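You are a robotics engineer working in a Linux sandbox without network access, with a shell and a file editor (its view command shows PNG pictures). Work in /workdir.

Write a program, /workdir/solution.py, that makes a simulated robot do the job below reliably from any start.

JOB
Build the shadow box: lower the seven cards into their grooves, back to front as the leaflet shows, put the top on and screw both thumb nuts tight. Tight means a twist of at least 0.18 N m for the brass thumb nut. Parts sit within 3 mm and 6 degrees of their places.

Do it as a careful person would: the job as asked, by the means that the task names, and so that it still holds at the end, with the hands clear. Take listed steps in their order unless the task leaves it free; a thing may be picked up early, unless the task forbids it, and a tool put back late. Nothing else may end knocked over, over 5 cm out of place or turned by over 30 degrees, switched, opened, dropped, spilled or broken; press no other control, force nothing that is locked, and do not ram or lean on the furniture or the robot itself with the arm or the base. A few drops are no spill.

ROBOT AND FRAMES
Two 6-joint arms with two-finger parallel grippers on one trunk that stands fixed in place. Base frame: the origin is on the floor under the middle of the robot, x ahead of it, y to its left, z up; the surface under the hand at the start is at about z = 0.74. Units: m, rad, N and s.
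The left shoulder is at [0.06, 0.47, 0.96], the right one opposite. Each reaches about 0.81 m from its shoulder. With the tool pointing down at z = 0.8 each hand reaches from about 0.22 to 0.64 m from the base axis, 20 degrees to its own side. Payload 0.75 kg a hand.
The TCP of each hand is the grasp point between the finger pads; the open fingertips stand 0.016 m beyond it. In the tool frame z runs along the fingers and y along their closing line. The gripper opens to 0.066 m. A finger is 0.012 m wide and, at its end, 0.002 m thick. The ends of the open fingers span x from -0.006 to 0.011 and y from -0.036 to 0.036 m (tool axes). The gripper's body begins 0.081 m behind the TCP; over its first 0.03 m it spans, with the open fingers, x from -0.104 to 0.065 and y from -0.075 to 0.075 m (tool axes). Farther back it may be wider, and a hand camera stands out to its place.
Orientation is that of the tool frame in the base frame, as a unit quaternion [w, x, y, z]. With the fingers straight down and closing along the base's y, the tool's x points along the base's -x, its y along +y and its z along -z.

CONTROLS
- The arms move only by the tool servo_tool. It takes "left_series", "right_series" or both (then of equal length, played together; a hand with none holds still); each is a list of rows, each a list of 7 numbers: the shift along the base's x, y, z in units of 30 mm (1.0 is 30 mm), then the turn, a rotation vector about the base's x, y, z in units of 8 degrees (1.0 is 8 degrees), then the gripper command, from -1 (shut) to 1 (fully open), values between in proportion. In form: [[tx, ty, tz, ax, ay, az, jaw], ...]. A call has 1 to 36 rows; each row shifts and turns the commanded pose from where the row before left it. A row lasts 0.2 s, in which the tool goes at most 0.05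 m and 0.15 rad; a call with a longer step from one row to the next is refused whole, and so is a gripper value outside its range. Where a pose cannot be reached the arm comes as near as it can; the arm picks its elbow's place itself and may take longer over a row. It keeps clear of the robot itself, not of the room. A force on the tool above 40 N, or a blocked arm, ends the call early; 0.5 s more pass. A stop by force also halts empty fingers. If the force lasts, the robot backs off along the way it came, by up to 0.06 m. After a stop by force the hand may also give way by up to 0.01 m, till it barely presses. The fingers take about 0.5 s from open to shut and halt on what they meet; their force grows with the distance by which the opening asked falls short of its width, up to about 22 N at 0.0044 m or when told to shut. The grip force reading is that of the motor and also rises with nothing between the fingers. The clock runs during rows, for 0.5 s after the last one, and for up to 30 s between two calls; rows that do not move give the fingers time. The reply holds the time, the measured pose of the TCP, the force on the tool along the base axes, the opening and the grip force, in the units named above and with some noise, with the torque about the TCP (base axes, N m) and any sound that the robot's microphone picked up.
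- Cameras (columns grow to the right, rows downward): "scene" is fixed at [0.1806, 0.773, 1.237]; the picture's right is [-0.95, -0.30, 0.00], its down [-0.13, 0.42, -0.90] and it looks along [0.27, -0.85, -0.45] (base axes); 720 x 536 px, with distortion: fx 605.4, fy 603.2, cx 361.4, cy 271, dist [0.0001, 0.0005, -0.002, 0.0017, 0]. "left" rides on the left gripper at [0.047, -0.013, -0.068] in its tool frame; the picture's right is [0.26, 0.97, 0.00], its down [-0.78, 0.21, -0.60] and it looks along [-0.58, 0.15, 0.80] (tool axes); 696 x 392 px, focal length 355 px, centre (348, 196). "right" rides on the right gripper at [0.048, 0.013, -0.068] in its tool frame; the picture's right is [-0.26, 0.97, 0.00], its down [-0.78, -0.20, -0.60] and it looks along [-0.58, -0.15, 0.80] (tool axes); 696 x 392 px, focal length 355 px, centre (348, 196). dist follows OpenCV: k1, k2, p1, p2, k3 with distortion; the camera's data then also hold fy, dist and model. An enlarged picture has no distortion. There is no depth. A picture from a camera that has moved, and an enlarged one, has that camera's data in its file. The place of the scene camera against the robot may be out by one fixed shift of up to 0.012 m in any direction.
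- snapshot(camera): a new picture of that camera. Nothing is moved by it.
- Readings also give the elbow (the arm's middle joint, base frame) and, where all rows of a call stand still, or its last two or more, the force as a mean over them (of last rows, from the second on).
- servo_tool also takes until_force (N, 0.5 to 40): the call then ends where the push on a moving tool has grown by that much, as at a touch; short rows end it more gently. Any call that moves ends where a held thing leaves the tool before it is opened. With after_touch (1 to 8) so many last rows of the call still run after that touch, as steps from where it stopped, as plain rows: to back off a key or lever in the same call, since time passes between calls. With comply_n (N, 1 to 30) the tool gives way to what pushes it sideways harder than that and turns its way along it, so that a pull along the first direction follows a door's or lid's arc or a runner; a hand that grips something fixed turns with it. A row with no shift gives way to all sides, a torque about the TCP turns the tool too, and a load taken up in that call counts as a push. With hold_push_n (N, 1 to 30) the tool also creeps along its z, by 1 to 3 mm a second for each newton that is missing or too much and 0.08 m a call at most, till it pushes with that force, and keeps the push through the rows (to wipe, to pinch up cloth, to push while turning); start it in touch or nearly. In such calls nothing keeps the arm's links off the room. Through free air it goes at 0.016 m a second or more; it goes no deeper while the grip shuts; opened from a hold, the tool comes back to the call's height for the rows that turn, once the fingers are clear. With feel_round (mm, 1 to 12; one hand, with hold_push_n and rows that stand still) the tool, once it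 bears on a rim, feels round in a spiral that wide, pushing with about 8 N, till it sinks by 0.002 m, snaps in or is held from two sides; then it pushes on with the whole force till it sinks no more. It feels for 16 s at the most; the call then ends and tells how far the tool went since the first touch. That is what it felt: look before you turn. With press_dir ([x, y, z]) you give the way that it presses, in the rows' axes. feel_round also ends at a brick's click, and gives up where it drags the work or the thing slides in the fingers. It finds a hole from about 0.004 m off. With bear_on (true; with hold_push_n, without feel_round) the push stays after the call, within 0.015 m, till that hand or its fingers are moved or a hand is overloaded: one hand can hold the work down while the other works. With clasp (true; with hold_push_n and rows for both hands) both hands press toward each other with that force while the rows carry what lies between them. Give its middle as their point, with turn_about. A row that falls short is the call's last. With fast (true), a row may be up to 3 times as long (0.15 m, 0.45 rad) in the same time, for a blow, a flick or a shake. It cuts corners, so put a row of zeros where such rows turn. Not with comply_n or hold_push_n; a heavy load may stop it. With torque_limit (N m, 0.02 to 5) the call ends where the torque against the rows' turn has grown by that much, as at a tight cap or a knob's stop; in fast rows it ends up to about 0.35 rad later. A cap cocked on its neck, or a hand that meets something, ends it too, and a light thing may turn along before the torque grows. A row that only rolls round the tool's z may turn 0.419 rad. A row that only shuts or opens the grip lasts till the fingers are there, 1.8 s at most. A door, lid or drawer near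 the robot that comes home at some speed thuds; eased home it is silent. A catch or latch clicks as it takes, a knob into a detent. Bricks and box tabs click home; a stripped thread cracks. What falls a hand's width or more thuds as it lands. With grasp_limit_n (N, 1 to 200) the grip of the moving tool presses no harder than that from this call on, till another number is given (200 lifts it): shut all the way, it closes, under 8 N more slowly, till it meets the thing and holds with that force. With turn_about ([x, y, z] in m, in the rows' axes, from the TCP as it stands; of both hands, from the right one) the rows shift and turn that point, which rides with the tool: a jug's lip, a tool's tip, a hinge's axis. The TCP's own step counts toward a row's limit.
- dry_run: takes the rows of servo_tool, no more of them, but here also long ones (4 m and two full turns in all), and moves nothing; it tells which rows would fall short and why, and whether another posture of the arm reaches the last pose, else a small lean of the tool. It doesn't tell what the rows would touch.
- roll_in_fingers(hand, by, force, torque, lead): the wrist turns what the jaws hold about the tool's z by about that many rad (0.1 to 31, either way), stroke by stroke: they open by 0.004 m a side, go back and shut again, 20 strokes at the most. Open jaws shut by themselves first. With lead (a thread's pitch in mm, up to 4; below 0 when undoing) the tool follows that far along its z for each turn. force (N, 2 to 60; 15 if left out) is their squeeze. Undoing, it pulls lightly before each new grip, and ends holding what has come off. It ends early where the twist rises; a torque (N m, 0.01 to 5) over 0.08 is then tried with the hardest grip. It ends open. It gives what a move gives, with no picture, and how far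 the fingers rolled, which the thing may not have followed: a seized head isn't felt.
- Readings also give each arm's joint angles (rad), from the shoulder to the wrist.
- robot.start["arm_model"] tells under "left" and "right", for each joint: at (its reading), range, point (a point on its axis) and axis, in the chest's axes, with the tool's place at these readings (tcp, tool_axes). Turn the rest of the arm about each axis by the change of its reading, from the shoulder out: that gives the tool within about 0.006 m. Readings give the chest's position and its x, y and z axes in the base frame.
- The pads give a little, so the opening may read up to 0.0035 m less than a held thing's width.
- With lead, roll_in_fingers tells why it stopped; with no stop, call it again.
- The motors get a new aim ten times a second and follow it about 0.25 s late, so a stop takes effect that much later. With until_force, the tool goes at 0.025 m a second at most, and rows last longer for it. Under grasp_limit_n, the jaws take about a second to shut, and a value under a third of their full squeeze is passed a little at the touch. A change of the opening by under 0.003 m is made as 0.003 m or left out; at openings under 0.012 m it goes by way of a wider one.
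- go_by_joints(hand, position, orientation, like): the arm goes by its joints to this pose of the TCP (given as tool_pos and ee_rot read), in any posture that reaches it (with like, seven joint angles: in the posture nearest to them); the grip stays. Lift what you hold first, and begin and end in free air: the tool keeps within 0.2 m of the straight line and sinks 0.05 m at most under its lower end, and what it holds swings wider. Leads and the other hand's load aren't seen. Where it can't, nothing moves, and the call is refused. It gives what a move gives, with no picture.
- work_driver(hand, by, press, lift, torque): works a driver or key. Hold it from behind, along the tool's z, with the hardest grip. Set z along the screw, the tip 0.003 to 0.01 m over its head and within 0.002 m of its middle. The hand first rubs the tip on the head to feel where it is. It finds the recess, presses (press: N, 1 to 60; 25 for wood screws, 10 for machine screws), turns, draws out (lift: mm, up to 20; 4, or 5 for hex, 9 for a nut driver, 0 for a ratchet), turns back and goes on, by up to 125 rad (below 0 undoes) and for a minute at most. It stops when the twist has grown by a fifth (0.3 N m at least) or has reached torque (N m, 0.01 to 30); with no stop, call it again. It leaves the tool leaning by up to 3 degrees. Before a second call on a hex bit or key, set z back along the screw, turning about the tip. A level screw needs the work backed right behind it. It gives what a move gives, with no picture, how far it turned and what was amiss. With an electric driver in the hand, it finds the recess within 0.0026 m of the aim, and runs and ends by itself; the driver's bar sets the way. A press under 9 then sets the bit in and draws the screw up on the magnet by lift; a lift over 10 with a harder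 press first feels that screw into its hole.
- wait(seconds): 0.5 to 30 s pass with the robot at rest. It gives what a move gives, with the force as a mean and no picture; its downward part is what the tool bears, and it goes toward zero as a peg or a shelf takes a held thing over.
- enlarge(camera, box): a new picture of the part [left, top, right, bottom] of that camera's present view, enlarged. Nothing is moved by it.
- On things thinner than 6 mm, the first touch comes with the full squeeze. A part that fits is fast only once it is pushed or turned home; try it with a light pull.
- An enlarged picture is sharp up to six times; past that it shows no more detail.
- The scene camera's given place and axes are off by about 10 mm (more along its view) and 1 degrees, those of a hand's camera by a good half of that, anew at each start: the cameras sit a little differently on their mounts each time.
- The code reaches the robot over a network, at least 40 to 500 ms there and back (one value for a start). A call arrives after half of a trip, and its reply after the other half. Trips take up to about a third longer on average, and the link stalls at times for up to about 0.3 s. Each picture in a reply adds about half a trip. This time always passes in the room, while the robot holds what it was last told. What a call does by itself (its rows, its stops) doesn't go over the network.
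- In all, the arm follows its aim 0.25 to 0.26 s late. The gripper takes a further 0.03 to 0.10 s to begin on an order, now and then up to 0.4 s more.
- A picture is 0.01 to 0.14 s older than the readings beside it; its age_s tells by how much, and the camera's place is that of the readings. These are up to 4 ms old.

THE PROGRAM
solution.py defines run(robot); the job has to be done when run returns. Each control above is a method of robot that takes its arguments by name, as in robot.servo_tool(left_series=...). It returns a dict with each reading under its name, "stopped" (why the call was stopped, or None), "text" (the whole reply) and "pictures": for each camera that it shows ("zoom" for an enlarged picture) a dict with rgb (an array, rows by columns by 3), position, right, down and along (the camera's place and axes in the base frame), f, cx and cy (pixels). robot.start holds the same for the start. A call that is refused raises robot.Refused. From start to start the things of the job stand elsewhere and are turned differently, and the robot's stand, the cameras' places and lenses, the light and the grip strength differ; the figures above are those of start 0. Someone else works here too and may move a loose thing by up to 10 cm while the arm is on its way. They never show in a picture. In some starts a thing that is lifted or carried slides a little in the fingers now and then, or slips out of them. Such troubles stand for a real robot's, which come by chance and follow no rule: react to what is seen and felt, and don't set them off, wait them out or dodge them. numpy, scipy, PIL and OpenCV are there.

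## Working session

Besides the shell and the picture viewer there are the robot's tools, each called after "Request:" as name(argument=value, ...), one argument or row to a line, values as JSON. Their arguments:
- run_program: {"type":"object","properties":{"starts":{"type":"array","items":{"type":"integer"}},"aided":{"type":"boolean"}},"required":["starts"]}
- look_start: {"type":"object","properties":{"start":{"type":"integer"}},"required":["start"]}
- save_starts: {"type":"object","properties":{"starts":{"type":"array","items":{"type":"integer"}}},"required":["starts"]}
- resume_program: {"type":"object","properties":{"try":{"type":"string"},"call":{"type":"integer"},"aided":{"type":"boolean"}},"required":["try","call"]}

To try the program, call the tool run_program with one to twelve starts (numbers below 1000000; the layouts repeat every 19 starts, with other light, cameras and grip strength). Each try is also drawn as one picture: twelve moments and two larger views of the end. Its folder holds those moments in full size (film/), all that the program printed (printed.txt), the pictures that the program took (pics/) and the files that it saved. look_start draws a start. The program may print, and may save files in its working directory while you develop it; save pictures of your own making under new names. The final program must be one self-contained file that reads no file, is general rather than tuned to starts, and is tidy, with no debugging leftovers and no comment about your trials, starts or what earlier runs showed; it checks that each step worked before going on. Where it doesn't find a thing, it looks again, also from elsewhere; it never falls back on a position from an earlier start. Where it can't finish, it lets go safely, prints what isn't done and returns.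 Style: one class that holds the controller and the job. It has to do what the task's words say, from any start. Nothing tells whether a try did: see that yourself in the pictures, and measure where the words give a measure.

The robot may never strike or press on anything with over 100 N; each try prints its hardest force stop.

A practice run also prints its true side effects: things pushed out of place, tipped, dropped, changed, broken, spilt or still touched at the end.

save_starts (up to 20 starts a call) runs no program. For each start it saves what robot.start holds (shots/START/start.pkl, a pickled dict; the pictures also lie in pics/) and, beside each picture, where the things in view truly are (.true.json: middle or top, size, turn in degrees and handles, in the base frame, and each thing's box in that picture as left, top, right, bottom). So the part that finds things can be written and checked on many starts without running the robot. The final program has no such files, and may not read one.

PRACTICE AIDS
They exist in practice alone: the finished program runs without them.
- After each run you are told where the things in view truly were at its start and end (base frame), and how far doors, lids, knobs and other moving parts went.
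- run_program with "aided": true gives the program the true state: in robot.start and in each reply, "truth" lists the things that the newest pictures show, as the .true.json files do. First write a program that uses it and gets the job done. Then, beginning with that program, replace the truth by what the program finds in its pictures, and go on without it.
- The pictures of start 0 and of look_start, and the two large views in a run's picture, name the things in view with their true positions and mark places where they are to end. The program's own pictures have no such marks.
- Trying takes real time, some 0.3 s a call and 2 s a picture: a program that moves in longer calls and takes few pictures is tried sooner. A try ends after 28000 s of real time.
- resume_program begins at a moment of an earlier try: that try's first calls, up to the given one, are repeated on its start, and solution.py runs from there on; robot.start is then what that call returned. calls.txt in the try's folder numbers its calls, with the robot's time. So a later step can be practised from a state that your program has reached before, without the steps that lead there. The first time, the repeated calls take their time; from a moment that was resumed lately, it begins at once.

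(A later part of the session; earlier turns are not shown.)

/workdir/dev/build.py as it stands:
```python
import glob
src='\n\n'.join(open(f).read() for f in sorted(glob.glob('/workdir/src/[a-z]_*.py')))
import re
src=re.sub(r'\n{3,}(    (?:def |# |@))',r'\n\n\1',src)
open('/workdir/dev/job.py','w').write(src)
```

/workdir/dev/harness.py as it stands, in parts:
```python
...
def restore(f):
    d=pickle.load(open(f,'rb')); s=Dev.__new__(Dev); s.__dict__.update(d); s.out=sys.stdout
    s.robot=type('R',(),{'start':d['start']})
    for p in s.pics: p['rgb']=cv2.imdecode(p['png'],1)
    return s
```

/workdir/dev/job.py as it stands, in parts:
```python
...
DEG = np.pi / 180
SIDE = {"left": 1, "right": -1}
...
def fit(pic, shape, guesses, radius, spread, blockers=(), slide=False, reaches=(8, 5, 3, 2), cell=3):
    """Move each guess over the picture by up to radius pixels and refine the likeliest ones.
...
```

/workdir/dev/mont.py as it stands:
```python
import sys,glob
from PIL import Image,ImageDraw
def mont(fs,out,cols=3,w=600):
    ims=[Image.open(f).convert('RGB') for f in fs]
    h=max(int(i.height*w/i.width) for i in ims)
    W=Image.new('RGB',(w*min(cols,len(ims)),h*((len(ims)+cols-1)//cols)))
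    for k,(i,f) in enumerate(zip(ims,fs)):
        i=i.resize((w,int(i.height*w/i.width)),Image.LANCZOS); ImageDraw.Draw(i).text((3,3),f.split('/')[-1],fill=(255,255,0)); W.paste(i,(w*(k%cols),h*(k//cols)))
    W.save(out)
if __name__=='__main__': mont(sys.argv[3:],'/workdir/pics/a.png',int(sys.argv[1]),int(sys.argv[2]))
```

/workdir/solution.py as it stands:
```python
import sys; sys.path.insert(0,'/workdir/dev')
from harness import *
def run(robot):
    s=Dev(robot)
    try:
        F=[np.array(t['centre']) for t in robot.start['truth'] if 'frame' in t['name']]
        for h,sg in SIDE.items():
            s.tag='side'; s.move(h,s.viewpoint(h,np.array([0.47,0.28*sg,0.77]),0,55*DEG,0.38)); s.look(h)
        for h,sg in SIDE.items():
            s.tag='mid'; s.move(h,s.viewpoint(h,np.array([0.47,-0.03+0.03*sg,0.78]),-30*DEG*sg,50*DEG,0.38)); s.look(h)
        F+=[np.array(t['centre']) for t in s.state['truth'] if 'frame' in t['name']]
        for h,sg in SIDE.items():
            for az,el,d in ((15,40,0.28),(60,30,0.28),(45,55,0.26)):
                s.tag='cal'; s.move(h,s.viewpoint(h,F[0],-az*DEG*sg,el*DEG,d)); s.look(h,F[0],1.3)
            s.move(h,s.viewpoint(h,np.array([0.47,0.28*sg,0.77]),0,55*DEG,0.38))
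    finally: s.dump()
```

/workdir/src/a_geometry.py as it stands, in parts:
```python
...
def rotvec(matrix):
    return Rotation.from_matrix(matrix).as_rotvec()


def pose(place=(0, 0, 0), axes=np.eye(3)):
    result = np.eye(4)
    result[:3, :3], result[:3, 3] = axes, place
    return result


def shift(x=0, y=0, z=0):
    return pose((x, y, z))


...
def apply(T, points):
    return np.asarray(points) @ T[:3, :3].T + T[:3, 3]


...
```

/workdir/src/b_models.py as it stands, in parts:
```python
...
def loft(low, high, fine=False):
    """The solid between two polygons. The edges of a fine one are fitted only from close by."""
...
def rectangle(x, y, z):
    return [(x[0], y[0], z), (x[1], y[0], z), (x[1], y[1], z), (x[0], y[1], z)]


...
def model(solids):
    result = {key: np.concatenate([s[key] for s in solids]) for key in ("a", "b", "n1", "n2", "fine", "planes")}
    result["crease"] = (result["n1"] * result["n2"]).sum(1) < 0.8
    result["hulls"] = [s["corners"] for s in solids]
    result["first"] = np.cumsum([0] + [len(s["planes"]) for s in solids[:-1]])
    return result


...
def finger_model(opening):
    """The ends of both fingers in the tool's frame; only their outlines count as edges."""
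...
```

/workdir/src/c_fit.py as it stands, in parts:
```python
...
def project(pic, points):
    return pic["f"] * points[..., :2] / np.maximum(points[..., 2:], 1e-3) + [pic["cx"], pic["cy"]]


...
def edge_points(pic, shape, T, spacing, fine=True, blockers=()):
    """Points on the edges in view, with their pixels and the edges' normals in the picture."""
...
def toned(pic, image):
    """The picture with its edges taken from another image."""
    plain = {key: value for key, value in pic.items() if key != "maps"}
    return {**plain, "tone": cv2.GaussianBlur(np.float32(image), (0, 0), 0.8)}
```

Request:
run_program(
  starts=[1,11,14],
  aided=true,
)

```text
start 1: the program ran to its end; ended at 39 s after 22 calls; force stops 0; side effects: none; picture: runs/013_start1/film.png
truly, at the start (base frame, m): black tree card middle [0.51, -0.18, 0.787], turned -90.0 degrees; green meadow card middle [0.505, 0.195, 0.787], turned -90.0 degrees; teal pine wood card middle [0.63, -0.18, 0.787], turned -90.0 degrees; blue hill card middle [0.565, 0.195, 0.787], turned -90.0 degrees; purple mountain card middle [0.57, -0.18, 0.787], turned -90.0 degrees; pink cloud card middle [0.445, 0.195, 0.787], turned -90.0 degrees; yellow sun card middle [0.625, 0.195, 0.787], turned -90.0 degrees; oak top with a knob middle [0.505, 0.377, 0.767], turned -41.0 degrees; brass thumb nut middle [0.605, -0.3, 0.751], turned 90.0 degrees; brass thumb nut middle [0.535, -0.3, 0.751], turned 90.0 degrees
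truly, at the end (base frame, m): black tree card middle [0.51, -0.18, 0.787], turned -90.0 degrees; green meadow card middle [0.505, 0.195, 0.787], turned -90.0 degrees; teal pine wood card middle [0.63, -0.18, 0.787], turned -90.0 degrees; blue hill card middle [0.565, 0.195, 0.787], turned -90.0 degrees; purple mountain card middle [0.57, -0.18, 0.787], turned -90.0 degrees; pink cloud card middle [0.445, 0.195, 0.787], turned -90.0 degrees; yellow sun card middle [0.625, 0.195, 0.787], turned -90.0 degrees; oak top with a knob middle [0.505, 0.377, 0.767], turned -41.0 degrees; brass thumb nut middle [0.605, -0.3, 0.751], turned 90.0 degrees; brass thumb nut middle [0.535, -0.3, 0.751], turned 90.0 degrees; grooved oak frame middle [0.55, 0.01, 0.802], turned -90.0 degrees; shadow box project tray middle [0.53, 0.01, 0.75], turned -90.0 degrees

start 11: the program ran to its end; ended at 35 s after 22 calls; force stops 0; side effects: none; picture: runs/013_start11/film.png
truly, at the start (base frame, m): black tree card middle [0.41, -0.28, 0.787], turned -90.0 degrees; green meadow card middle [0.405, 0.095, 0.787], turned -90.0 degrees; teal pine wood card middle [0.53, -0.28, 0.787], turned -90.0 degrees; blue hill card middle [0.465, 0.095, 0.787], turned -90.0 degrees; purple mountain card middle [0.47, -0.28, 0.787], turned -90.0 degrees; pink cloud card middle [0.345, 0.095, 0.787], turned -90.0 degrees; yellow sun card middle [0.525, 0.095, 0.787], turned -90.0 degrees; oak top with a knob middle [0.413, 0.274, 0.766], turned 100.0 degrees; brass thumb nut middle [0.505, -0.4, 0.751], turned 90.0 degrees; brass thumb nut middle [0.435, -0.4, 0.751], turned 90.0 degrees; grooved oak frame middle [0.45, -0.09, 0.802], turned -90.0 degrees; shadow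 box project tray middle [0.43, -0.09, 0.75], turned -90.0 degrees
truly, at the end (base frame, m): black tree card middle [0.41, -0.28, 0.787], turned -90.0 degrees; green meadow card middle [0.405, 0.095, 0.787], turned -90.0 degrees; teal pine wood card middle [0.53, -0.28, 0.787], turned -90.0 degrees; blue hill card middle [0.465, 0.095, 0.787], turned -90.0 degrees; purple mountain card middle [0.47, -0.28, 0.787], turned -90.0 degrees; pink cloud card middle [0.345, 0.095, 0.787], turned -90.0 degrees; yellow sun card middle [0.525, 0.095, 0.787], turned -90.0 degrees; oak top with a knob middle [0.413, 0.274, 0.766], turned 100.0 degrees; brass thumb nut middle [0.505, -0.4, 0.751], turned 90.0 degrees; brass thumb nut middle [0.435, -0.4, 0.751], turned 90.0 degrees; grooved oak frame middle [0.45, -0.09, 0.802], turned -90.0 degrees; shadow box project tray middle [0.43, -0.09, 0.75], turned -90.0 degrees

start 14: the program ran to its end; ended at 39 s after 22 calls; force stops 0; side effects: none; picture: runs/013_start14/film.png
truly, at the start (base frame, m): black tree card middle [0.51, -0.23, 0.787], turned -90.0 degrees; green meadow card middle [0.505, 0.145, 0.787], turned -90.0 degrees; teal pine wood card middle [0.63, -0.23, 0.787], turned -90.0 degrees; blue hill card middle [0.565, 0.145, 0.787], turned -90.0 degrees; purple mountain card middle [0.57, -0.23, 0.787], turned -90.0 degrees; pink cloud card middle [0.445, 0.145, 0.787], turned -90.0 degrees; yellow sun card middle [0.625, 0.145, 0.787], turned -90.0 degrees; oak top with a knob middle [0.432, 0.289, 0.766], turned -12.0 degrees; brass thumb nut middle [0.585, -0.356, 0.751], turned 146.0 degrees; brass thumb nut middle [0.535, -0.35, 0.751], turned 90.0 degrees; grooved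 oak frame middle [0.55, -0.04, 0.802], turned -90.0 degrees; shadow box project tray middle [0.53, -0.04, 0.75], turned -90.0 degrees
truly, at the end (base frame, m): black tree card middle [0.51, -0.23, 0.787], turned -90.0 degrees; green meadow card middle [0.505, 0.145, 0.787], turned -90.0 degrees; teal pine wood card middle [0.63, -0.23, 0.787], turned -90.0 degrees; blue hill card middle [0.565, 0.145, 0.787], turned -90.0 degrees; purple mountain card middle [0.57, -0.23, 0.787], turned -90.0 degrees; pink cloud card middle [0.445, 0.145, 0.787], turned -90.0 degrees; yellow sun card middle [0.625, 0.145, 0.787], turned -90.0 degrees; oak top with a knob middle [0.432, 0.289, 0.766], turned -12.0 degrees; brass thumb nut middle [0.585, -0.356, 0.751], turned 146.0 degrees; brass thumb nut middle [0.535, -0.35, 0.751], turned 90.0 degrees; grooved oak frame middle [0.55, -0.04, 0.802], turned -90.0 degrees; shadow box project tray middle [0.53, -0.04, 0.75], turned -90.0 degrees
```

```bash
cd /workdir; cat runs/013_start14/log.txt; cat runs/013_start1/log.txt | cut -c1-100; python3 dev/mont.py 3 560 runs/013_start14/pics/0{02,04,06,08}_*.png  runs/013_start14/pics/01*_zoom.png runs/013_start14/pics/02*_zoom.png; ls runs/013_start14/pics/*.png
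```

```text
  1   2.8   mv left [ 300.  281. 1012.] [-5. -7.  1.] err [-0.1 -1.5  8.4] 1.1deg st 0.386 F [2.4, -0.1, 1.4] op 0.066
  3   5.4   mv right [ 299. -280. 1013.] [5. 7. 1.] err [0.  2.  3.5] 0.7deg st 0.387 F [2.7, 3.0, 4.7] op 0.066
  5   8.7   mv left [ 305.   96. 1006.] [-35.  -8.   0.] err [  0.1   2.3 -12.2] 1.3deg st 0.489 F [-3.0, 5.4, -4.3] op 0.066
  7  11.6   mv right [ 304. -156. 1007.] [35.  8.  0.] err [-2.1 -3.7 -7.5] 1.4deg st 0.449 F [-3.5, -5.3, -5.1] op 0.066
  9  14.7   mv left [405.  -0. 928.] [-21. -11. -12.] err [ 0.6 -0.2 -6.3] 0.7deg st 0.554 F [3.0, -4.6, 0.4] op 0.066
 11  18.4   mv left [466. 108. 900.] [-67. -24.  -6.] err [-1.6 -0.1  7.8] 1.8deg st 0.493 F [6.4, -4.7, 0.9] op 0.066
 13  21.6   mv left [479.  32. 946.] [-50.  -4.   6.] err [-19.   22.5  -6.9] 1.1deg st 0.637 F [-3.6, 3.4, 0.3] op 0.066
 15  25.7   mv left [ 300.  281. 1012.] [-5. -7.  1.] err [ 1.3 -3.   6.2] 0.9deg st 0.386 F [2.7, -3.4, 1.5] op 0.066
 16  28.0   mv right [404. -79. 929.] [ 21.  10. -12.] err [-1.2 -3.3 -8.2] 1.0deg st 0.494 F [-3.3, -4.3, -1.9] op 0.066
 18  31.6   mv right [ 464. -188.  900.] [67. 24. -6.] err [0.2 1.6 5.8] 2.0deg st 0.451 F [0.2, 0.8, -0.7] op 0.066
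 20  34.7   mv right [ 478. -112.  947.] [50.  4.  6.] err [-0.   0.4 -4.7] 0.7deg st 0.586 F [-13.8, -10.9, -6.5] op 0.066
 22  38.4   mv right [ 299. -280. 1013.] [5. 7. 1.] err [ 3.9  3.4 11.6] 1.7deg st 0.387 F [5.0, 4.0, 3.5] op 0.066
  1   4.0   mv left [ 299.  281. 1013.] [-5. -7.  1.] err [-1.3  3.9 -2. ] 1.6deg st 0.386 F [-2.3, 
  3   6.5   mv right [ 299. -280. 1013.] [5. 7. 1.] err [ 1.4 -1.3  5.2] 0.4deg st 0.387 F [3.4, 2.7
  5   9.6   mv left [ 305.   97. 1007.] [-35.  -8.   0.] err [ 2.4 -0.3 -7.3] 0.7deg st 0.489 F [-2.
  7  12.3   mv right [ 304. -156. 1008.] [35.  8.  0.] err [-3.  -1.7 -9.1] 1.6deg st 0.449 F [-3.7,
  9  15.1   mv left [404.  50. 928.] [-21. -11. -12.] err [-5.   0.5 -3.1] 0.7deg st 0.515 F [-1.9, 
 11  18.6   mv left [466. 159. 900.] [-67. -24.  -6.] err [ 1.8 -2.2  4. ] 1.6deg st 0.466 F [6.7, -
 13  21.9   mv left [479.  83. 946.] [-50.  -4.   6.] err [ 4.3  1.1 -1.7] 0.3deg st 0.604 F [-0.7, 
 15  25.6   mv left [ 299.  281. 1013.] [-5. -7.  1.] err [-2.1 -3.1 12.1] 1.0deg st 0.386 F [5.2, -
 16  28.1   mv right [404. -29. 929.] [ 21.  11. -12.] err [ 0.1 -2.9 -8.4] 1.1deg st 0.531 F [-2.7,
 18  31.6   mv right [ 464. -138.  900.] [67. 24. -6.] err [-1.6  2.4  6.6] 2.0deg st 0.475 F [-0.3,
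 20  34.6   mv right [478. -62. 947.] [50.  4.  6.] err [ -7.2 -10.1 -15.4] 1.1deg st 0.617 F [1.8, 
 22  38.5   mv right [ 299. -280. 1013.] [5. 7. 1.] err [-0.4  3.5 19.6] 2.1deg st 0.387 F [2.2, 2.8
runs/013_start14/pics/000_left.png
runs/013_start14/pics/000_right.png
runs/013_start14/pics/000_scene.png
runs/013_start14/pics/002_left.png
runs/013_start14/pics/005_right.png
runs/013_start14/pics/007_left.png
runs/013_start14/pics/010_right.png
runs/013_start14/pics/012_zoom.png
runs/013_start14/pics/015_zoom.png
runs/013_start14/pics/017_zoom.png
runs/013_start14/pics/021_zoom.png
runs/013_start14/pics/024_zoom.png
runs/013_start14/pics/026_zoom.pngTraceback (most recent call last):
  File "/workdir/dev/mont.py", line 10, in <module>
    if __name__=='__main__': mont(sys.argv[3:],'/workdir/pics/a.png',int(sys.argv[1]),int(sys.argv[2]))
                             ~~~~^^^^^^^^^^^^^^^^^^^^^^^^^^^^^^^^^^^^^^^^^^^^^^^^^^^^^^^^^^^^^^^^^^^^^^
  File "/workdir/dev/mont.py", line 4, in mont
    ims=[Image.open(f).convert('RGB') for f in fs]
         ~~~~~~~~~~^^^
    fp = builtins.open(filename, "rb")
FileNotFoundError: [Errno 2] No such file or directory: 'runs/013_start14/pics/004_*.png'
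```

View /workdir/pics/a.png

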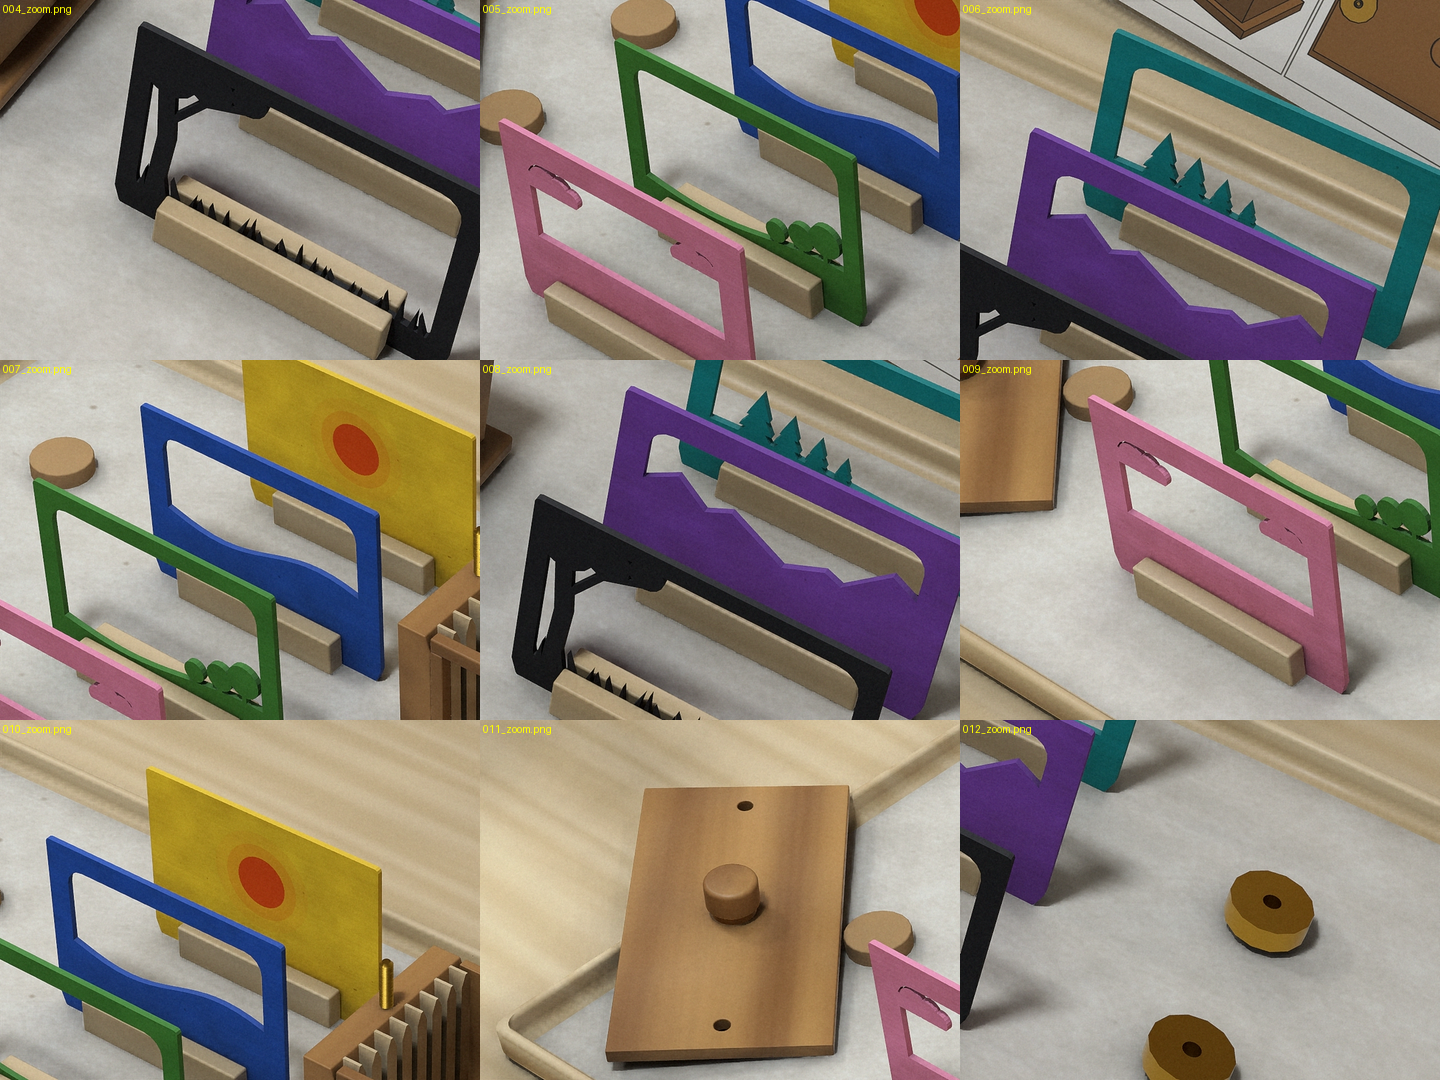

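```bash
cd /workdir && python3 dev/mont.py 3 520 runs/013_start14/pics/0{02,05,07,10}_*.png  runs/013_start14/pics/0*_zoom.png; cat > t.py <<'E'
import sys; sys.path.insert(0,'dev')
from harness import *
for r in (1,11,14):
    s=restore(f'runs/013_start{r}/log.pkl')
    for h in SIDE:
        for hh,q0,qg,q1 in s.moves:
            if hh==h: print(r,h[0],'q',qg,'dq',qg-q0,'err',np.round((q1-qg)*1e3))
E
python3 t.py
```

```text
1 l q [ 0.59 -0.2   1.96  0.12  1.33  0.48] dq [ 1.16 -0.27  0.19  0.12 -0.01  1.05] err [  4.   3.   2. -20.  15.  14.]
1 l q [0.95 0.23 1.46 0.09 1.34 0.32] dq [ 0.35  0.43 -0.5  -0.01 -0.01 -0.17] err [ -9.  13.   6.  11. -12. -12.]
1 l q [ 0.9   0.51  1.31 -0.05  1.06  0.55] dq [-0.05  0.27 -0.16 -0.15 -0.27  0.24] err [ 8. -6. 20. -4. -7. -1.]
1 l q [ 0.54  0.43  1.58  0.41  0.87 -0.86] dq [-0.37 -0.08  0.26  0.46 -0.19 -1.41] err [ -9.   7. -21.  30.  26. -12.]
1 l q [ 0.7   0.99  0.35  0.13  1.83 -0.14] dq [ 0.18  0.55 -1.21 -0.32  0.94  0.73] err [ -4.  53. -99.  -4.  45.  -1.]
1 l q [ 0.59 -0.2   1.96  0.12  1.33  0.48] dq [-0.1  -1.24  1.71 -0.01 -0.54  0.62] err [ 21. -11. -31. -15.  32.  19.]
1 r q [ 0.6  -0.2   1.95  0.12  1.34  0.48] dq [ 0.04 -0.21  0.55  0.12 -0.41 -0.07] err [ -6.  -6. -11.  -0.  11.  -2.]
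1 r q [0.86 0.07 1.67 0.1  1.3  0.22] dq [ 0.27  0.28 -0.28 -0.02 -0.04 -0.26] err [ 1. 12. 15.  5.  0.  1.]
1 r q [ 0.93  0.57  1.2  -0.06  1.1   0.58] dq [ 0.06  0.49 -0.48 -0.16 -0.2   0.35] err [  1.   8.  12. -15.  -6.   2.]
1 r q [ 0.58  0.45  1.53  0.39  0.87 -0.8 ] dq [-0.35 -0.12  0.32  0.46 -0.23 -1.38] err [ -7.  -3. -13.  36.  30. -16.]
1 r q [ 0.73  1.    0.34  0.12  1.83 -0.11] dq [ 0.16  0.55 -1.18 -0.31  0.93  0.7 ] err [-2. 20.  0. -5. -1. -5.]
1 r q [ 0.6  -0.2   1.95  0.12  1.34  0.48] dq [-0.13 -1.22  1.61 -0.   -0.49  0.6 ] err [ 27. -20. -46. -27.  39.  27.]
11 l q [ 0.6  -0.2   1.96  0.12  1.33  0.49] dq [-0.54 -0.98  1.35  0.12 -0.43 -0.65] err [ -8. -15. -20.  14.  22.  -9.]
11 l q [0.96 0.22 1.46 0.09 1.34 0.32] dq [ 0.36  0.44 -0.48 -0.04 -0.01 -0.15] err [-6. 19. 12.  5. -5. -2.]
11 l q [ 1.17  0.65  1.07 -0.12  1.18  0.84] dq [ 0.22  0.4  -0.4  -0.21 -0.16  0.52] err [  8.  -4.  23. -15.  -7.   3.]
11 l q [ 0.86  0.38  1.66  0.3   0.74 -0.49] dq [-0.33 -0.26  0.56  0.44 -0.44 -1.34] err [-11.   1. -28.  43.  39. -27.]
11 l q [0.95 1.08 0.18 0.13 1.88 0.12] dq [ 0.11  0.69 -1.45 -0.21  1.11  0.64] err [ -4. -53.  97.  -8. -48.  -8.]
11 l q [ 0.6  -0.2   1.96  0.12  1.33  0.49] dq [-0.35 -1.23  1.68 -0.01 -0.5   0.38] err [ 14.  -1. -14. -13.   3.  12.]
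11 r q [ 0.6  -0.2   1.95  0.12  1.34  0.48] dq [ 0.21 -0.08  0.15  0.12 -0.13  0.09] err [-5. -8. -4. -1. -0. -3.]
11 r q [0.86 0.07 1.66 0.1  1.3  0.22] dq [ 0.27  0.28 -0.28 -0.02 -0.04 -0.26] err [ 1. 12. 21.  2. -7. 10.]
11 r q [ 0.98  0.12  1.89 -0.08  0.86  0.66] dq [ 0.11  0.04  0.21 -0.18 -0.43  0.43] err [ -0.   6. -12.  -4.   6.  -9.]
11 r q [ 0.48  0.06  2.13  0.5   0.73 -1.02] dq [-0.5  -0.07  0.25  0.59 -0.14 -1.67] err [-11.   1.  -5.  23.  25. -21.]
11 r q [ 0.71  0.34  1.48  0.13  1.34 -0.19] dq [ 0.24  0.28 -0.64 -0.4   0.59  0.85] err [  1.   7.   7. -13.  -4.   5.]
11 r q [ 0.6  -0.2   1.95  0.12  1.34  0.48] dq [-0.12 -0.55  0.46  0.   -0.    0.67] err [ 19.  -3. -33. -21.  13.  23.]
14 l q [ 0.59 -0.2   1.96  0.12  1.33  0.48] dq [-0.35 -0.67  0.82  0.12 -0.21 -0.46] err [ -1. -13. -14.   9.  11.  -2.]
14 l q [0.95 0.23 1.46 0.09 1.34 0.32] dq [ 0.36  0.44 -0.49 -0.04 -0.   -0.16] err [ -5.  14.  20.   3. -11.  -2.]
14 l q [ 0.96  0.67  1.03 -0.06  1.18  0.61] dq [ 0.01  0.43 -0.44 -0.15 -0.16  0.29] err [ 2. 12. -1. -8. -3. -1.]
14 l q [ 0.63  0.51  1.44  0.37  0.89 -0.73] dq [-0.33 -0.17  0.41  0.44 -0.28 -1.33] err [ -9.  -4. -17.  29.  40. -11.]
14 l q [ 0.77  1.17  0.03  0.13  1.97 -0.06] dq [ 0.15  0.66 -1.39 -0.27  1.04  0.68] err [  1. -88. 169. -13. -85. -21.]
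14 l q [ 0.59 -0.2   1.96  0.12  1.33  0.48] dq [-0.17 -1.28  1.76  0.   -0.55  0.56] err [ 14.  -2. -20. -13.   9.  17.]
14 r q [ 0.6  -0.2   1.95  0.12  1.34  0.48] dq [-0.06 -0.14  0.47  0.12 -0.39 -0.18] err [ 6. -6. -6. -0. -1. 10.]
14 r q [0.86 0.07 1.67 0.1  1.3  0.22] dq [ 0.26  0.28 -0.28 -0.02 -0.04 -0.27] err [-4.  6. 16.  3.  2. -5.]
14 r q [ 0.86  0.43  1.43 -0.04  1.01  0.51] dq [ 0.    0.36 -0.25 -0.14 -0.29  0.29] err [ -1.   5.  18.  -5. -11.  -7.]
14 r q [ 0.48  0.38  1.66  0.44  0.86 -0.93] dq [-0.38 -0.06  0.21  0.48 -0.14 -1.44] err [-11.   4. -22.  31.  40. -14.]
14 r q [ 0.66  0.8   0.71  0.12  1.67 -0.2 ] dq [ 0.2   0.42 -0.93 -0.35  0.77  0.75] err [ 3. 11. -5. -7.  2. -1.]
14 r q [ 0.6  -0.2   1.95  0.12  1.34  0.48] dq [-0.07 -1.01  1.25  0.   -0.33  0.69] err [ 19.   1. -42. -27.  24.  23.]
```

View /workdir/pics/a.png

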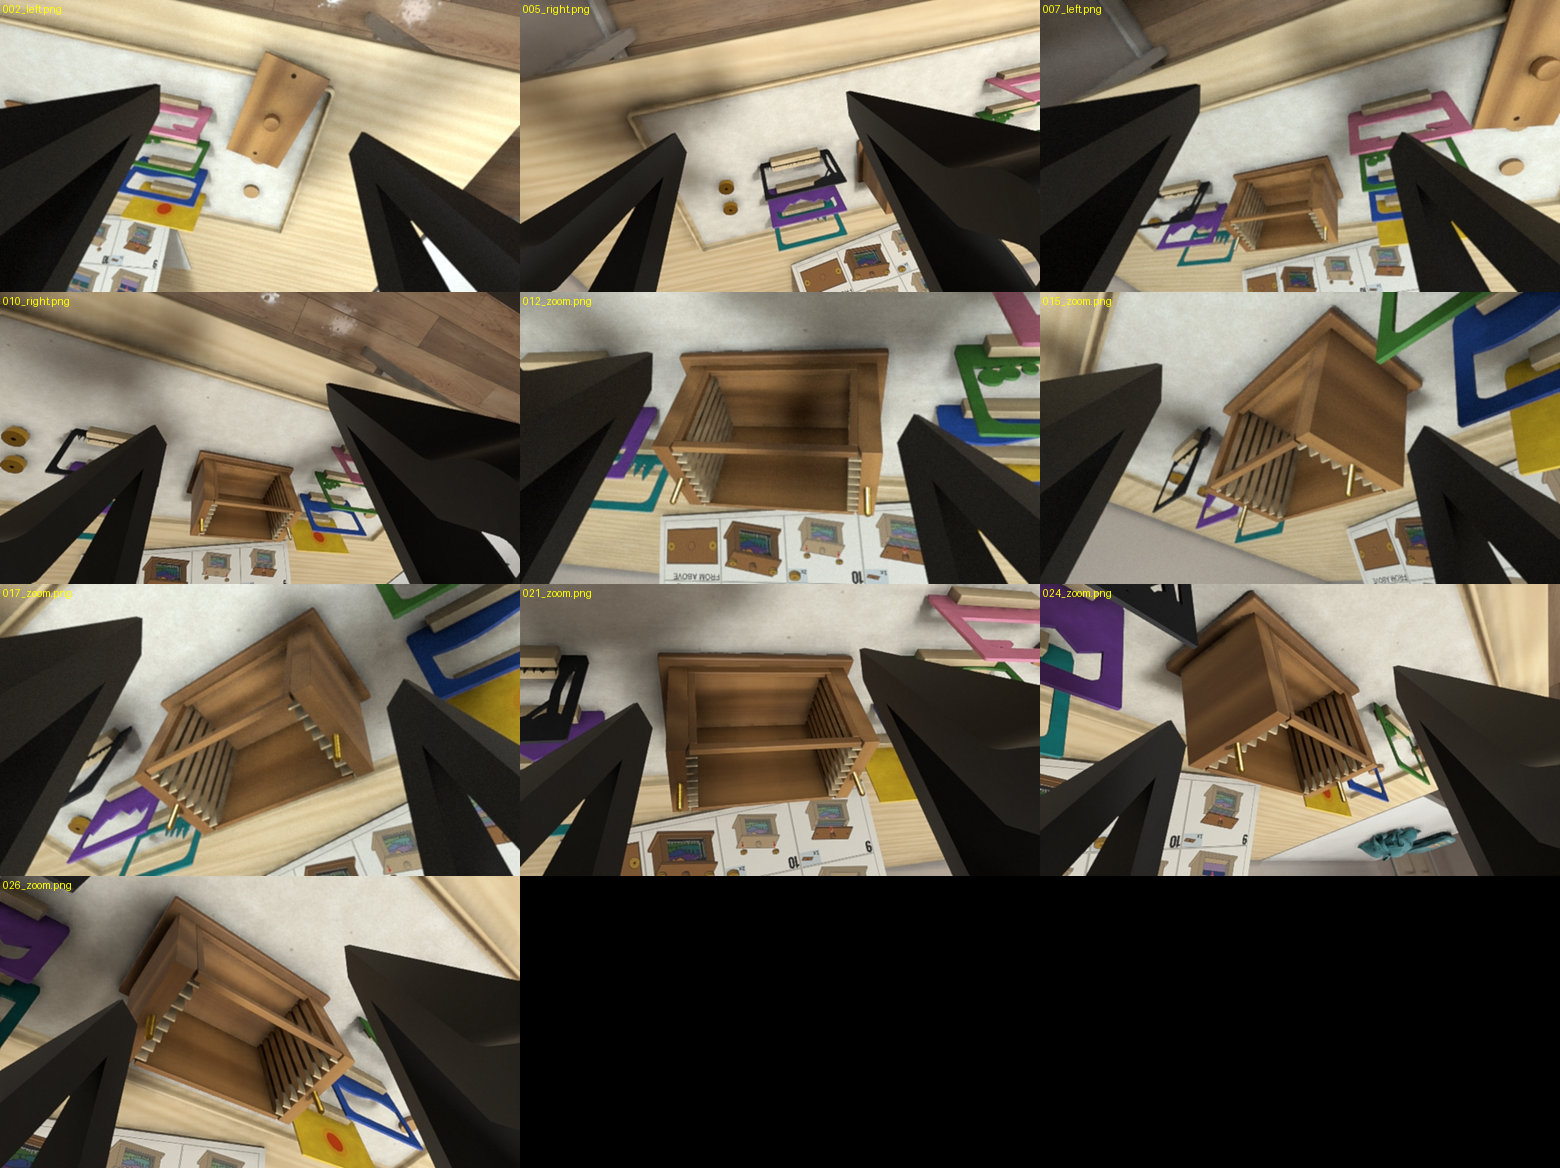

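```bash
cd /workdir
sed -i 's/(45,55,0.26)/(40,45,0.34)/' solution.py
```

```text
(no output)
```

Request:
run_program(
  starts=[22,25,28,35,36,27],
  aided=true,
)

```text
start 22: the program ran to its end; ended at 30 s after 22 calls; force stops 0; side effects: none; picture: runs/014_start22/film.png
truly, at the start (base frame, m): black tree card middle [0.46, -0.18, 0.787], turned -90.0 degrees; green meadow card middle [0.455, 0.195, 0.787], turned -90.0 degrees; teal pine wood card middle [0.58, -0.18, 0.787], turned -90.0 degrees; blue hill card middle [0.515, 0.195, 0.787], turned -90.0 degrees; purple mountain card middle [0.52, -0.18, 0.787], turned -90.0 degrees; pink cloud card middle [0.395, 0.195, 0.787], turned -90.0 degrees; yellow sun card middle [0.575, 0.195, 0.787], turned -90.0 degrees; oak top with a knob middle [0.559, 0.397, 0.767], turned -112.0 degrees; brass thumb nut middle [0.537, -0.308, 0.751], turned 68.0 degrees; brass thumb nut middle [0.485, -0.3, 0.751], turned 90.0 degrees; grooved oak frame middle [0.5, 0.01, 0.802], turned -90.0 degrees; shadow box project tray middle [0.48, 0.01, 0.75], turned -90.0 degrees
truly, at the end (base frame, m): black tree card middle [0.46, -0.18, 0.787], turned -90.0 degrees; green meadow card middle [0.455, 0.195, 0.787], turned -90.0 degrees; teal pine wood card middle [0.58, -0.18, 0.787], turned -90.0 degrees; blue hill card middle [0.515, 0.195, 0.787], turned -90.0 degrees; purple mountain card middle [0.52, -0.18, 0.787], turned -90.0 degrees; pink cloud card middle [0.395, 0.195, 0.787], turned -90.0 degrees; yellow sun card middle [0.575, 0.195, 0.787], turned -90.0 degrees; oak top with a knob middle [0.559, 0.397, 0.767], turned -112.0 degrees; brass thumb nut middle [0.537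, -0.308, 0.751], turned 68.0 degrees; brass thumb nut middle [0.485, -0.3, 0.751], turned 90.0 degrees; grooved oak frame middle [0.5, 0.01, 0.802], turned -90.0 degrees; shadow box project tray middle [0.48, 0.01, 0.75], turned -90.0 degrees

start 25: the program ran to its end; ended at 30 s after 22 calls; force stops 0; side effects: none; picture: runs/014_start25/film.png
truly, at the start (base frame, m): black tree card middle [0.36, -0.18, 0.787], turned -90.0 degrees; green meadow card middle [0.355, 0.195, 0.787], turned -90.0 degrees; teal pine wood card middle [0.48, -0.18, 0.787], turned -90.0 degrees; blue hill card middle [0.415, 0.195, 0.787], turned -90.0 degrees; purple mountain card middle [0.42, -0.18, 0.787], turned -90.0 degrees; pink cloud card middle [0.295, 0.195, 0.787], turned -90.0 degrees; yellow sun card middle [0.475, 0.195, 0.787], turned -90.0 degrees; oak top with a knob middle [0.431, 0.401, 0.767], turned 107.0 degrees; brass thumb nut middle [0.455, -0.3, 0.751], turned 90.0 degrees; brass thumb nut middle [0.385, -0.3, 0.751], turned 90.0 degrees; grooved oak frame middle [0.399, 0.01, 0.802], turned -90.0 degrees; shadow box project tray middle [0.38, 0.01, 0.75], turned -90.0 degrees
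truly, at the end (base frame, m): black tree card middle [0.36, -0.18, 0.787], turned -90.0 degrees; green meadow card middle [0.355, 0.195, 0.787], turned -90.0 degrees; teal pine wood card middle [0.48, -0.18, 0.787], turned -90.0 degrees; blue hill card middle [0.415, 0.195, 0.787], turned -90.0 degrees; purple mountain card middle [0.42, -0.18, 0.787], turned -90.0 degrees; pink cloud card middle [0.295, 0.195, 0.787], turned -90.0 degrees; yellow sun card middle [0.475, 0.195, 0.787], turned -90.0 degrees; oak top with a knob middle [0.431, 0.401, 0.767], turned 107.0 degrees; brass thumb nut middle [0.455, -0.3, 0.751], turned 90.0 degrees; brass thumb nut middle [0.385, -0.3, 0.751], turned 90.0 degrees; grooved oak frame middle [0.399, 0.01, 0.802], turned -90.0 degrees; shadow box project tray middle [0.38, 0.01, 0.75], turned -90.0 degrees

start 28: the program ran to its end; ended at 31 s after 22 calls; force stops 0; side effects: none; picture: runs/014_start28/film.png
truly, at the start (base frame, m): black tree card middle [0.46, -0.18, 0.787], turned -90.0 degrees; green meadow card middle [0.455, 0.195, 0.787], turned -90.0 degrees; teal pine wood card middle [0.58, -0.18, 0.787], turned -90.0 degrees; blue hill card middle [0.515, 0.195, 0.787], turned -90.0 degrees; purple mountain card middle [0.52, -0.18, 0.787], turned -90.0 degrees; pink cloud card middle [0.395, 0.195, 0.787], turned -90.0 degrees; yellow sun card middle [0.575, 0.195, 0.787], turned -90.0 degrees; oak top with a knob middle [0.406, 0.357, 0.764], turned -112.0 degrees; brass thumb nut middle [0.555, -0.3, 0.751], turned 90.0 degrees; brass thumb nut middle [0.473, -0.295, 0.751], turned -164.0 degrees; grooved oak frame middle [0.499, 0.01, 0.802], turned -90.0 degrees; shadow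 box project tray middle [0.48, 0.01, 0.75], turned -90.0 degrees
truly, at the end (base frame, m): black tree card middle [0.46, -0.18, 0.787], turned -90.0 degrees; green meadow card middle [0.455, 0.195, 0.787], turned -90.0 degrees; teal pine wood card middle [0.58, -0.18, 0.787], turned -90.0 degrees; blue hill card middle [0.515, 0.195, 0.787], turned -90.0 degrees; purple mountain card middle [0.52, -0.18, 0.787], turned -90.0 degrees; pink cloud card middle [0.395, 0.195, 0.787], turned -90.0 degrees; yellow sun card middle [0.575, 0.195, 0.787], turned -90.0 degrees; oak top with a knob middle [0.406, 0.357, 0.764], turned -112.0 degrees; brass thumb nut middle [0.555, -0.3, 0.751], turned 90.0 degrees; brass thumb nut middle [0.473, -0.295, 0.751], turned -164.0 degrees; grooved oak frame middle [0.499, 0.01, 0.802], turned -90.0 degrees; shadow box project tray middle [0.48, 0.01, 0.75], turned -90.0 degrees

start 35: the program ran to its end; ended at 33 s after 22 calls; force stops 0; side effects: none; picture: runs/014_start35/film.png
truly, at the start (base frame, m): black tree card middle [0.51, -0.18, 0.787], turned -90.0 degrees; green meadow card middle [0.505, 0.195, 0.787], turned -90.0 degrees; teal pine wood card middle [0.63, -0.18, 0.787], turned -90.0 degrees; blue hill card middle [0.565, 0.195, 0.787], turned -90.0 degrees; purple mountain card middle [0.57, -0.18, 0.787], turned -90.0 degrees; pink cloud card middle [0.445, 0.195, 0.787], turned -90.0 degrees; yellow sun card middle [0.625, 0.195, 0.787], turned -90.0 degrees; oak top with a knob middle [0.513, 0.401, 0.767], turned -153.0 degrees; brass thumb nut middle [0.613, -0.295, 0.751], turned 72.0 degrees; brass thumb nut middle [0.535, -0.3, 0.751], turned 90.0 degrees; grooved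 oak frame middle [0.549, 0.01, 0.802], turned -90.0 degrees; shadow box project tray middle [0.53, 0.01, 0.75], turned -90.0 degrees
truly, at the end (base frame, m): black tree card middle [0.51, -0.18, 0.787], turned -90.0 degrees; green meadow card middle [0.505, 0.195, 0.787], turned -90.0 degrees; teal pine wood card middle [0.63, -0.18, 0.787], turned -90.0 degrees; blue hill card middle [0.565, 0.195, 0.787], turned -90.0 degrees; purple mountain card middle [0.57, -0.18, 0.787], turned -90.0 degrees; pink cloud card middle [0.445, 0.195, 0.787], turned -90.0 degrees; yellow sun card middle [0.625, 0.195, 0.787], turned -90.0 degrees; oak top with a knob middle [0.513, 0.401, 0.767], turned -153.0 degrees; brass thumb nut middle [0.613, -0.295, 0.751], turned 72.0 degrees; brass thumb nut middle [0.535, -0.3, 0.751], turned 90.0 degrees; grooved oak frame middle [0.549, 0.01, 0.802], turned -90.0 degrees; shadow box project tray middle [0.53, 0.01, 0.75], turned -90.0 degrees

start 36: the program ran to its end; ended at 32 s after 22 calls; force stops 0; side effects: none; picture: runs/014_start36/film.png
truly, at the start (base frame, m): black tree card middle [0.41, -0.28, 0.787], turned -90.0 degrees; green meadow card middle [0.405, 0.095, 0.787], turned -90.0 degrees; teal pine wood card middle [0.53, -0.28, 0.787], turned -90.0 degrees; blue hill card middle [0.465, 0.095, 0.787], turned -90.0 degrees; purple mountain card middle [0.47, -0.28, 0.787], turned -90.0 degrees; pink cloud card middle [0.345, 0.095, 0.787], turned -90.0 degrees; yellow sun card middle [0.525, 0.095, 0.787], turned -90.0 degrees; oak top with a knob middle [0.435, 0.288, 0.767], turned -173.0 degrees; brass thumb nut middle [0.493, -0.414, 0.751], turned -142.0 degrees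; brass thumb nut middle [0.428, -0.412, 0.751], turned 4.0 degrees; grooved oak frame middle [0.449, -0.09, 0.802], turned -90.0 degrees; shadow box project tray middle [0.43, -0.09, 0.75], turned -90.0 degrees
truly, at the end (base frame, m): black tree card middle [0.41, -0.28, 0.787], turned -90.0 degrees; green meadow card middle [0.405, 0.095, 0.787], turned -90.0 degrees; teal pine wood card middle [0.53, -0.28, 0.787], turned -90.0 degrees; blue hill card middle [0.465, 0.095, 0.787], turned -90.0 degrees; purple mountain card middle [0.47, -0.28, 0.787], turned -90.0 degrees; pink cloud card middle [0.345, 0.095, 0.787], turned -90.0 degrees; yellow sun card middle [0.525, 0.095, 0.787], turned -90.0 degrees; oak top with a knob middle [0.435, 0.288, 0.767], turned -173.0 degrees; brass thumb nut middle [0.493, -0.414, 0.751], turned -142.0 degrees; grooved oak frame middle [0.449, -0.09, 0.802], turned -90.0 degrees; shadow box project tray middle [0.43, -0.09, 0.75], turned -90.0 degrees

start 27: the program ran to its end; ended at 29 s after 22 calls; force stops 0; side effects: none; picture: runs/014_start27/film.png
truly, at the start (base frame, m): black tree card middle [0.46, -0.18, 0.787], turned -90.0 degrees; green meadow card middle [0.455, 0.195, 0.787], turned -90.0 degrees; teal pine wood card middle [0.58, -0.18, 0.787], turned -90.0 degrees; blue hill card middle [0.515, 0.195, 0.787], turned -90.0 degrees; purple mountain card middle [0.52, -0.18, 0.787], turned -90.0 degrees; pink cloud card middle [0.395, 0.195, 0.787], turned -90.0 degrees; yellow sun card middle [0.575, 0.195, 0.787], turned -90.0 degrees; oak top with a knob middle [0.588, 0.368, 0.767], turned 174.0 degrees; brass thumb nut middle [0.571, -0.312, 0.751], turned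 -27.0 degrees; brass thumb nut middle [0.485, -0.3, 0.751], turned 90.0 degrees; grooved oak frame middle [0.5, 0.01, 0.802], turned -90.0 degrees; shadow box project tray middle [0.48, 0.01, 0.75], turned -90.0 degrees
truly, at the end (base frame, m): black tree card middle [0.46, -0.18, 0.787], turned -90.0 degrees; green meadow card middle [0.455, 0.195, 0.787], turned -90.0 degrees; teal pine wood card middle [0.58, -0.18, 0.787], turned -90.0 degrees; blue hill card middle [0.515, 0.195, 0.787], turned -90.0 degrees; purple mountain card middle [0.52, -0.18, 0.787], turned -90.0 degrees; pink cloud card middle [0.395, 0.195, 0.787], turned -90.0 degrees; yellow sun card middle [0.575, 0.195, 0.787], turned -90.0 degrees; oak top with a knob middle [0.588, 0.368, 0.767], turned 174.0 degrees; brass thumb nut middle [0.571, -0.312, 0.751], turned -27.0 degrees; brass thumb nut middle [0.485, -0.3, 0.751], turned 90.0 degrees; grooved oak frame middle [0.5, 0.01, 0.802], turned -90.0 degrees; shadow box project tray middle [0.48, 0.01, 0.75], turned -90.0 degrees
```

```bash
cd /workdir && cat > dev/tools.py <<'E'
import sys; sys.path.insert(0,'/workdir/dev')
from harness import *
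import glob
from PIL import Image
def draw(pic,items,k=1,step=3):
    im=cv2.resize(pic['rgb'],None,fx=k,fy=k,interpolation=cv2.INTER_CUBIC)
    p={**pic,'clear':np.ones(pic['rgb'].shape[:2],bool),'tone':pic['rgb']}
    for (m,T),col in zip(items,[(0,255,0),(255,0,255),(0,255,255),(255,0,0)]*4):
        if T is None: continue
        _,px,_=edge_points(p,m,T,step/k)
        for u in (px+0.5)*k-0.5: im[int(round(u[1])),int(round(u[0]))]=col
    return im
def save(ims,cols=2,out='/workdir/pics/a.png',scale=1):
    h=max(i.shape[0] for i in ims); w=max(i.shape[1] for i in ims)
    W=np.zeros((h*((len(ims)+cols-1)//cols),w*min(cols,len(ims)),3),np.uint8)
    for k,i in enumerate(ims):
        if i.ndim==2: i=np.repeat(i[...,None],3,2)
        W[h*(k//cols):h*(k//cols)+i.shape[0],w*(k%cols):w*(k%cols)+i.shape[1]]=i
    if scale!=1: W=cv2.resize(W,None,fx=scale,fy=scale,interpolation=cv2.INTER_AREA)
    Image.fromarray(W).save(out)
def truth(s,name):
    for T in [p['truth'] for p in s.pics[::-1]]+[s.start.get('truth')]:
        f=[t for t in T or [] if name in t['name']]
        if f: return f
    return []
def sil(pic,m,T):
    mask=np.zeros(pic['rgb'].shape[:2],np.uint8)
    for V in m['hulls']:
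        C=apply(T,V)
        cv2.fillConvexPoly(mask,cv2.convexHull(np.int32(project(pic,C)*8)),1,shift=3)
    return mask
E
cat > t.py <<'E'
import sys; sys.path.insert(0,'dev')
from tools import *
s=restore('runs/013_start14/log.pkl')
def hand_eye(s,p):
    p['clear']=np.ones(p['rgb'].shape[:2],bool)
    q=toned(p,np.log(np.clip(p['rgb'].max(2)+25.,75,150)))
    m=pose([.0474,-SIDE[p['hand']]*.01255,-.06655],s.mounts[p['hand']][:3,:3])
    G=[shift(x,y,z)@inv(m@p['turned']) for x in (-.006,0,.006) for y in (-.006,0,.006) for z in np.arange(-.016,.017,.004)]
    T,g,H=fit(q,finger_model(p['opening']),G,21,[.01]*3+[.006]*3,slide=True,reaches=(10,8,5,4,2))
    return inv(T)@inv(p['turned']),g
ims=[]
for p in s.pics:
    t=time.time(); X,g=hand_eye(s,p); print(p['hand'],p['tag'],X[:3,3]*1e3,rotvec(s.mounts[p['hand']][:3,:3].T@X[:3,:3])/DEG,'%.2f'%g,'%.2fs'%(time.time()-t))
    if p['tag']=='side':
        half=p['opening']*500
        B=model([loft(rectangle((-1.1,8.9),(k*half,k*(half+1.6)),16),rectangle((-28,25),(k*(half+6),k*(half+36)),-50)) for k in (1,-1)])
        im=p['rgb'].copy(); m=sil(p,B,inv(X)); im[m>0]=im[m>0]//2+np.uint8([0,100,0]); ims.append(im)
print(s.mounts['left'][:3,3]*1e3,s.mounts['right'][:3,3]*1e3)
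save(ims)
E
python3 t.py
```

```text
left side [ 47.49 -13.12 -57.38] [-0.08  0.2   0.11] 0.83 0.14s
right side [ 53.43  20.43 -69.49] [0.12 0.15 0.22] 0.93 0.13s
left mid [ 47.59 -13.07 -57.74] [-0.09  0.23  0.21] 0.84 0.13s
right mid [ 53.38  20.4  -69.69] [0.18 0.15 0.21] 0.90 0.13s
left cal [ 47.81 -12.93 -58.02] [-0.24  0.15  0.17] 0.82 0.13s
left cal [ 47.63 -13.11 -58.06] [-0.08  0.3   0.13] 0.88 0.14s
left cal [ 47.77 -12.89 -58.01] [-0.18  0.2   0.25] 0.87 0.13s
right cal [ 53.4   20.07 -69.94] [0.22 0.28 0.16] 0.82 0.13s
right cal [ 53.3   20.27 -69.78] [0.25 0.21 0.18] 0.90 0.13s
right cal [ 53.44  20.32 -69.95] [0.22 0.29 0.18] 0.91 0.13s
[ 47.81 -13.62 -67.56] [ 47.6   12.47 -66.62]
```

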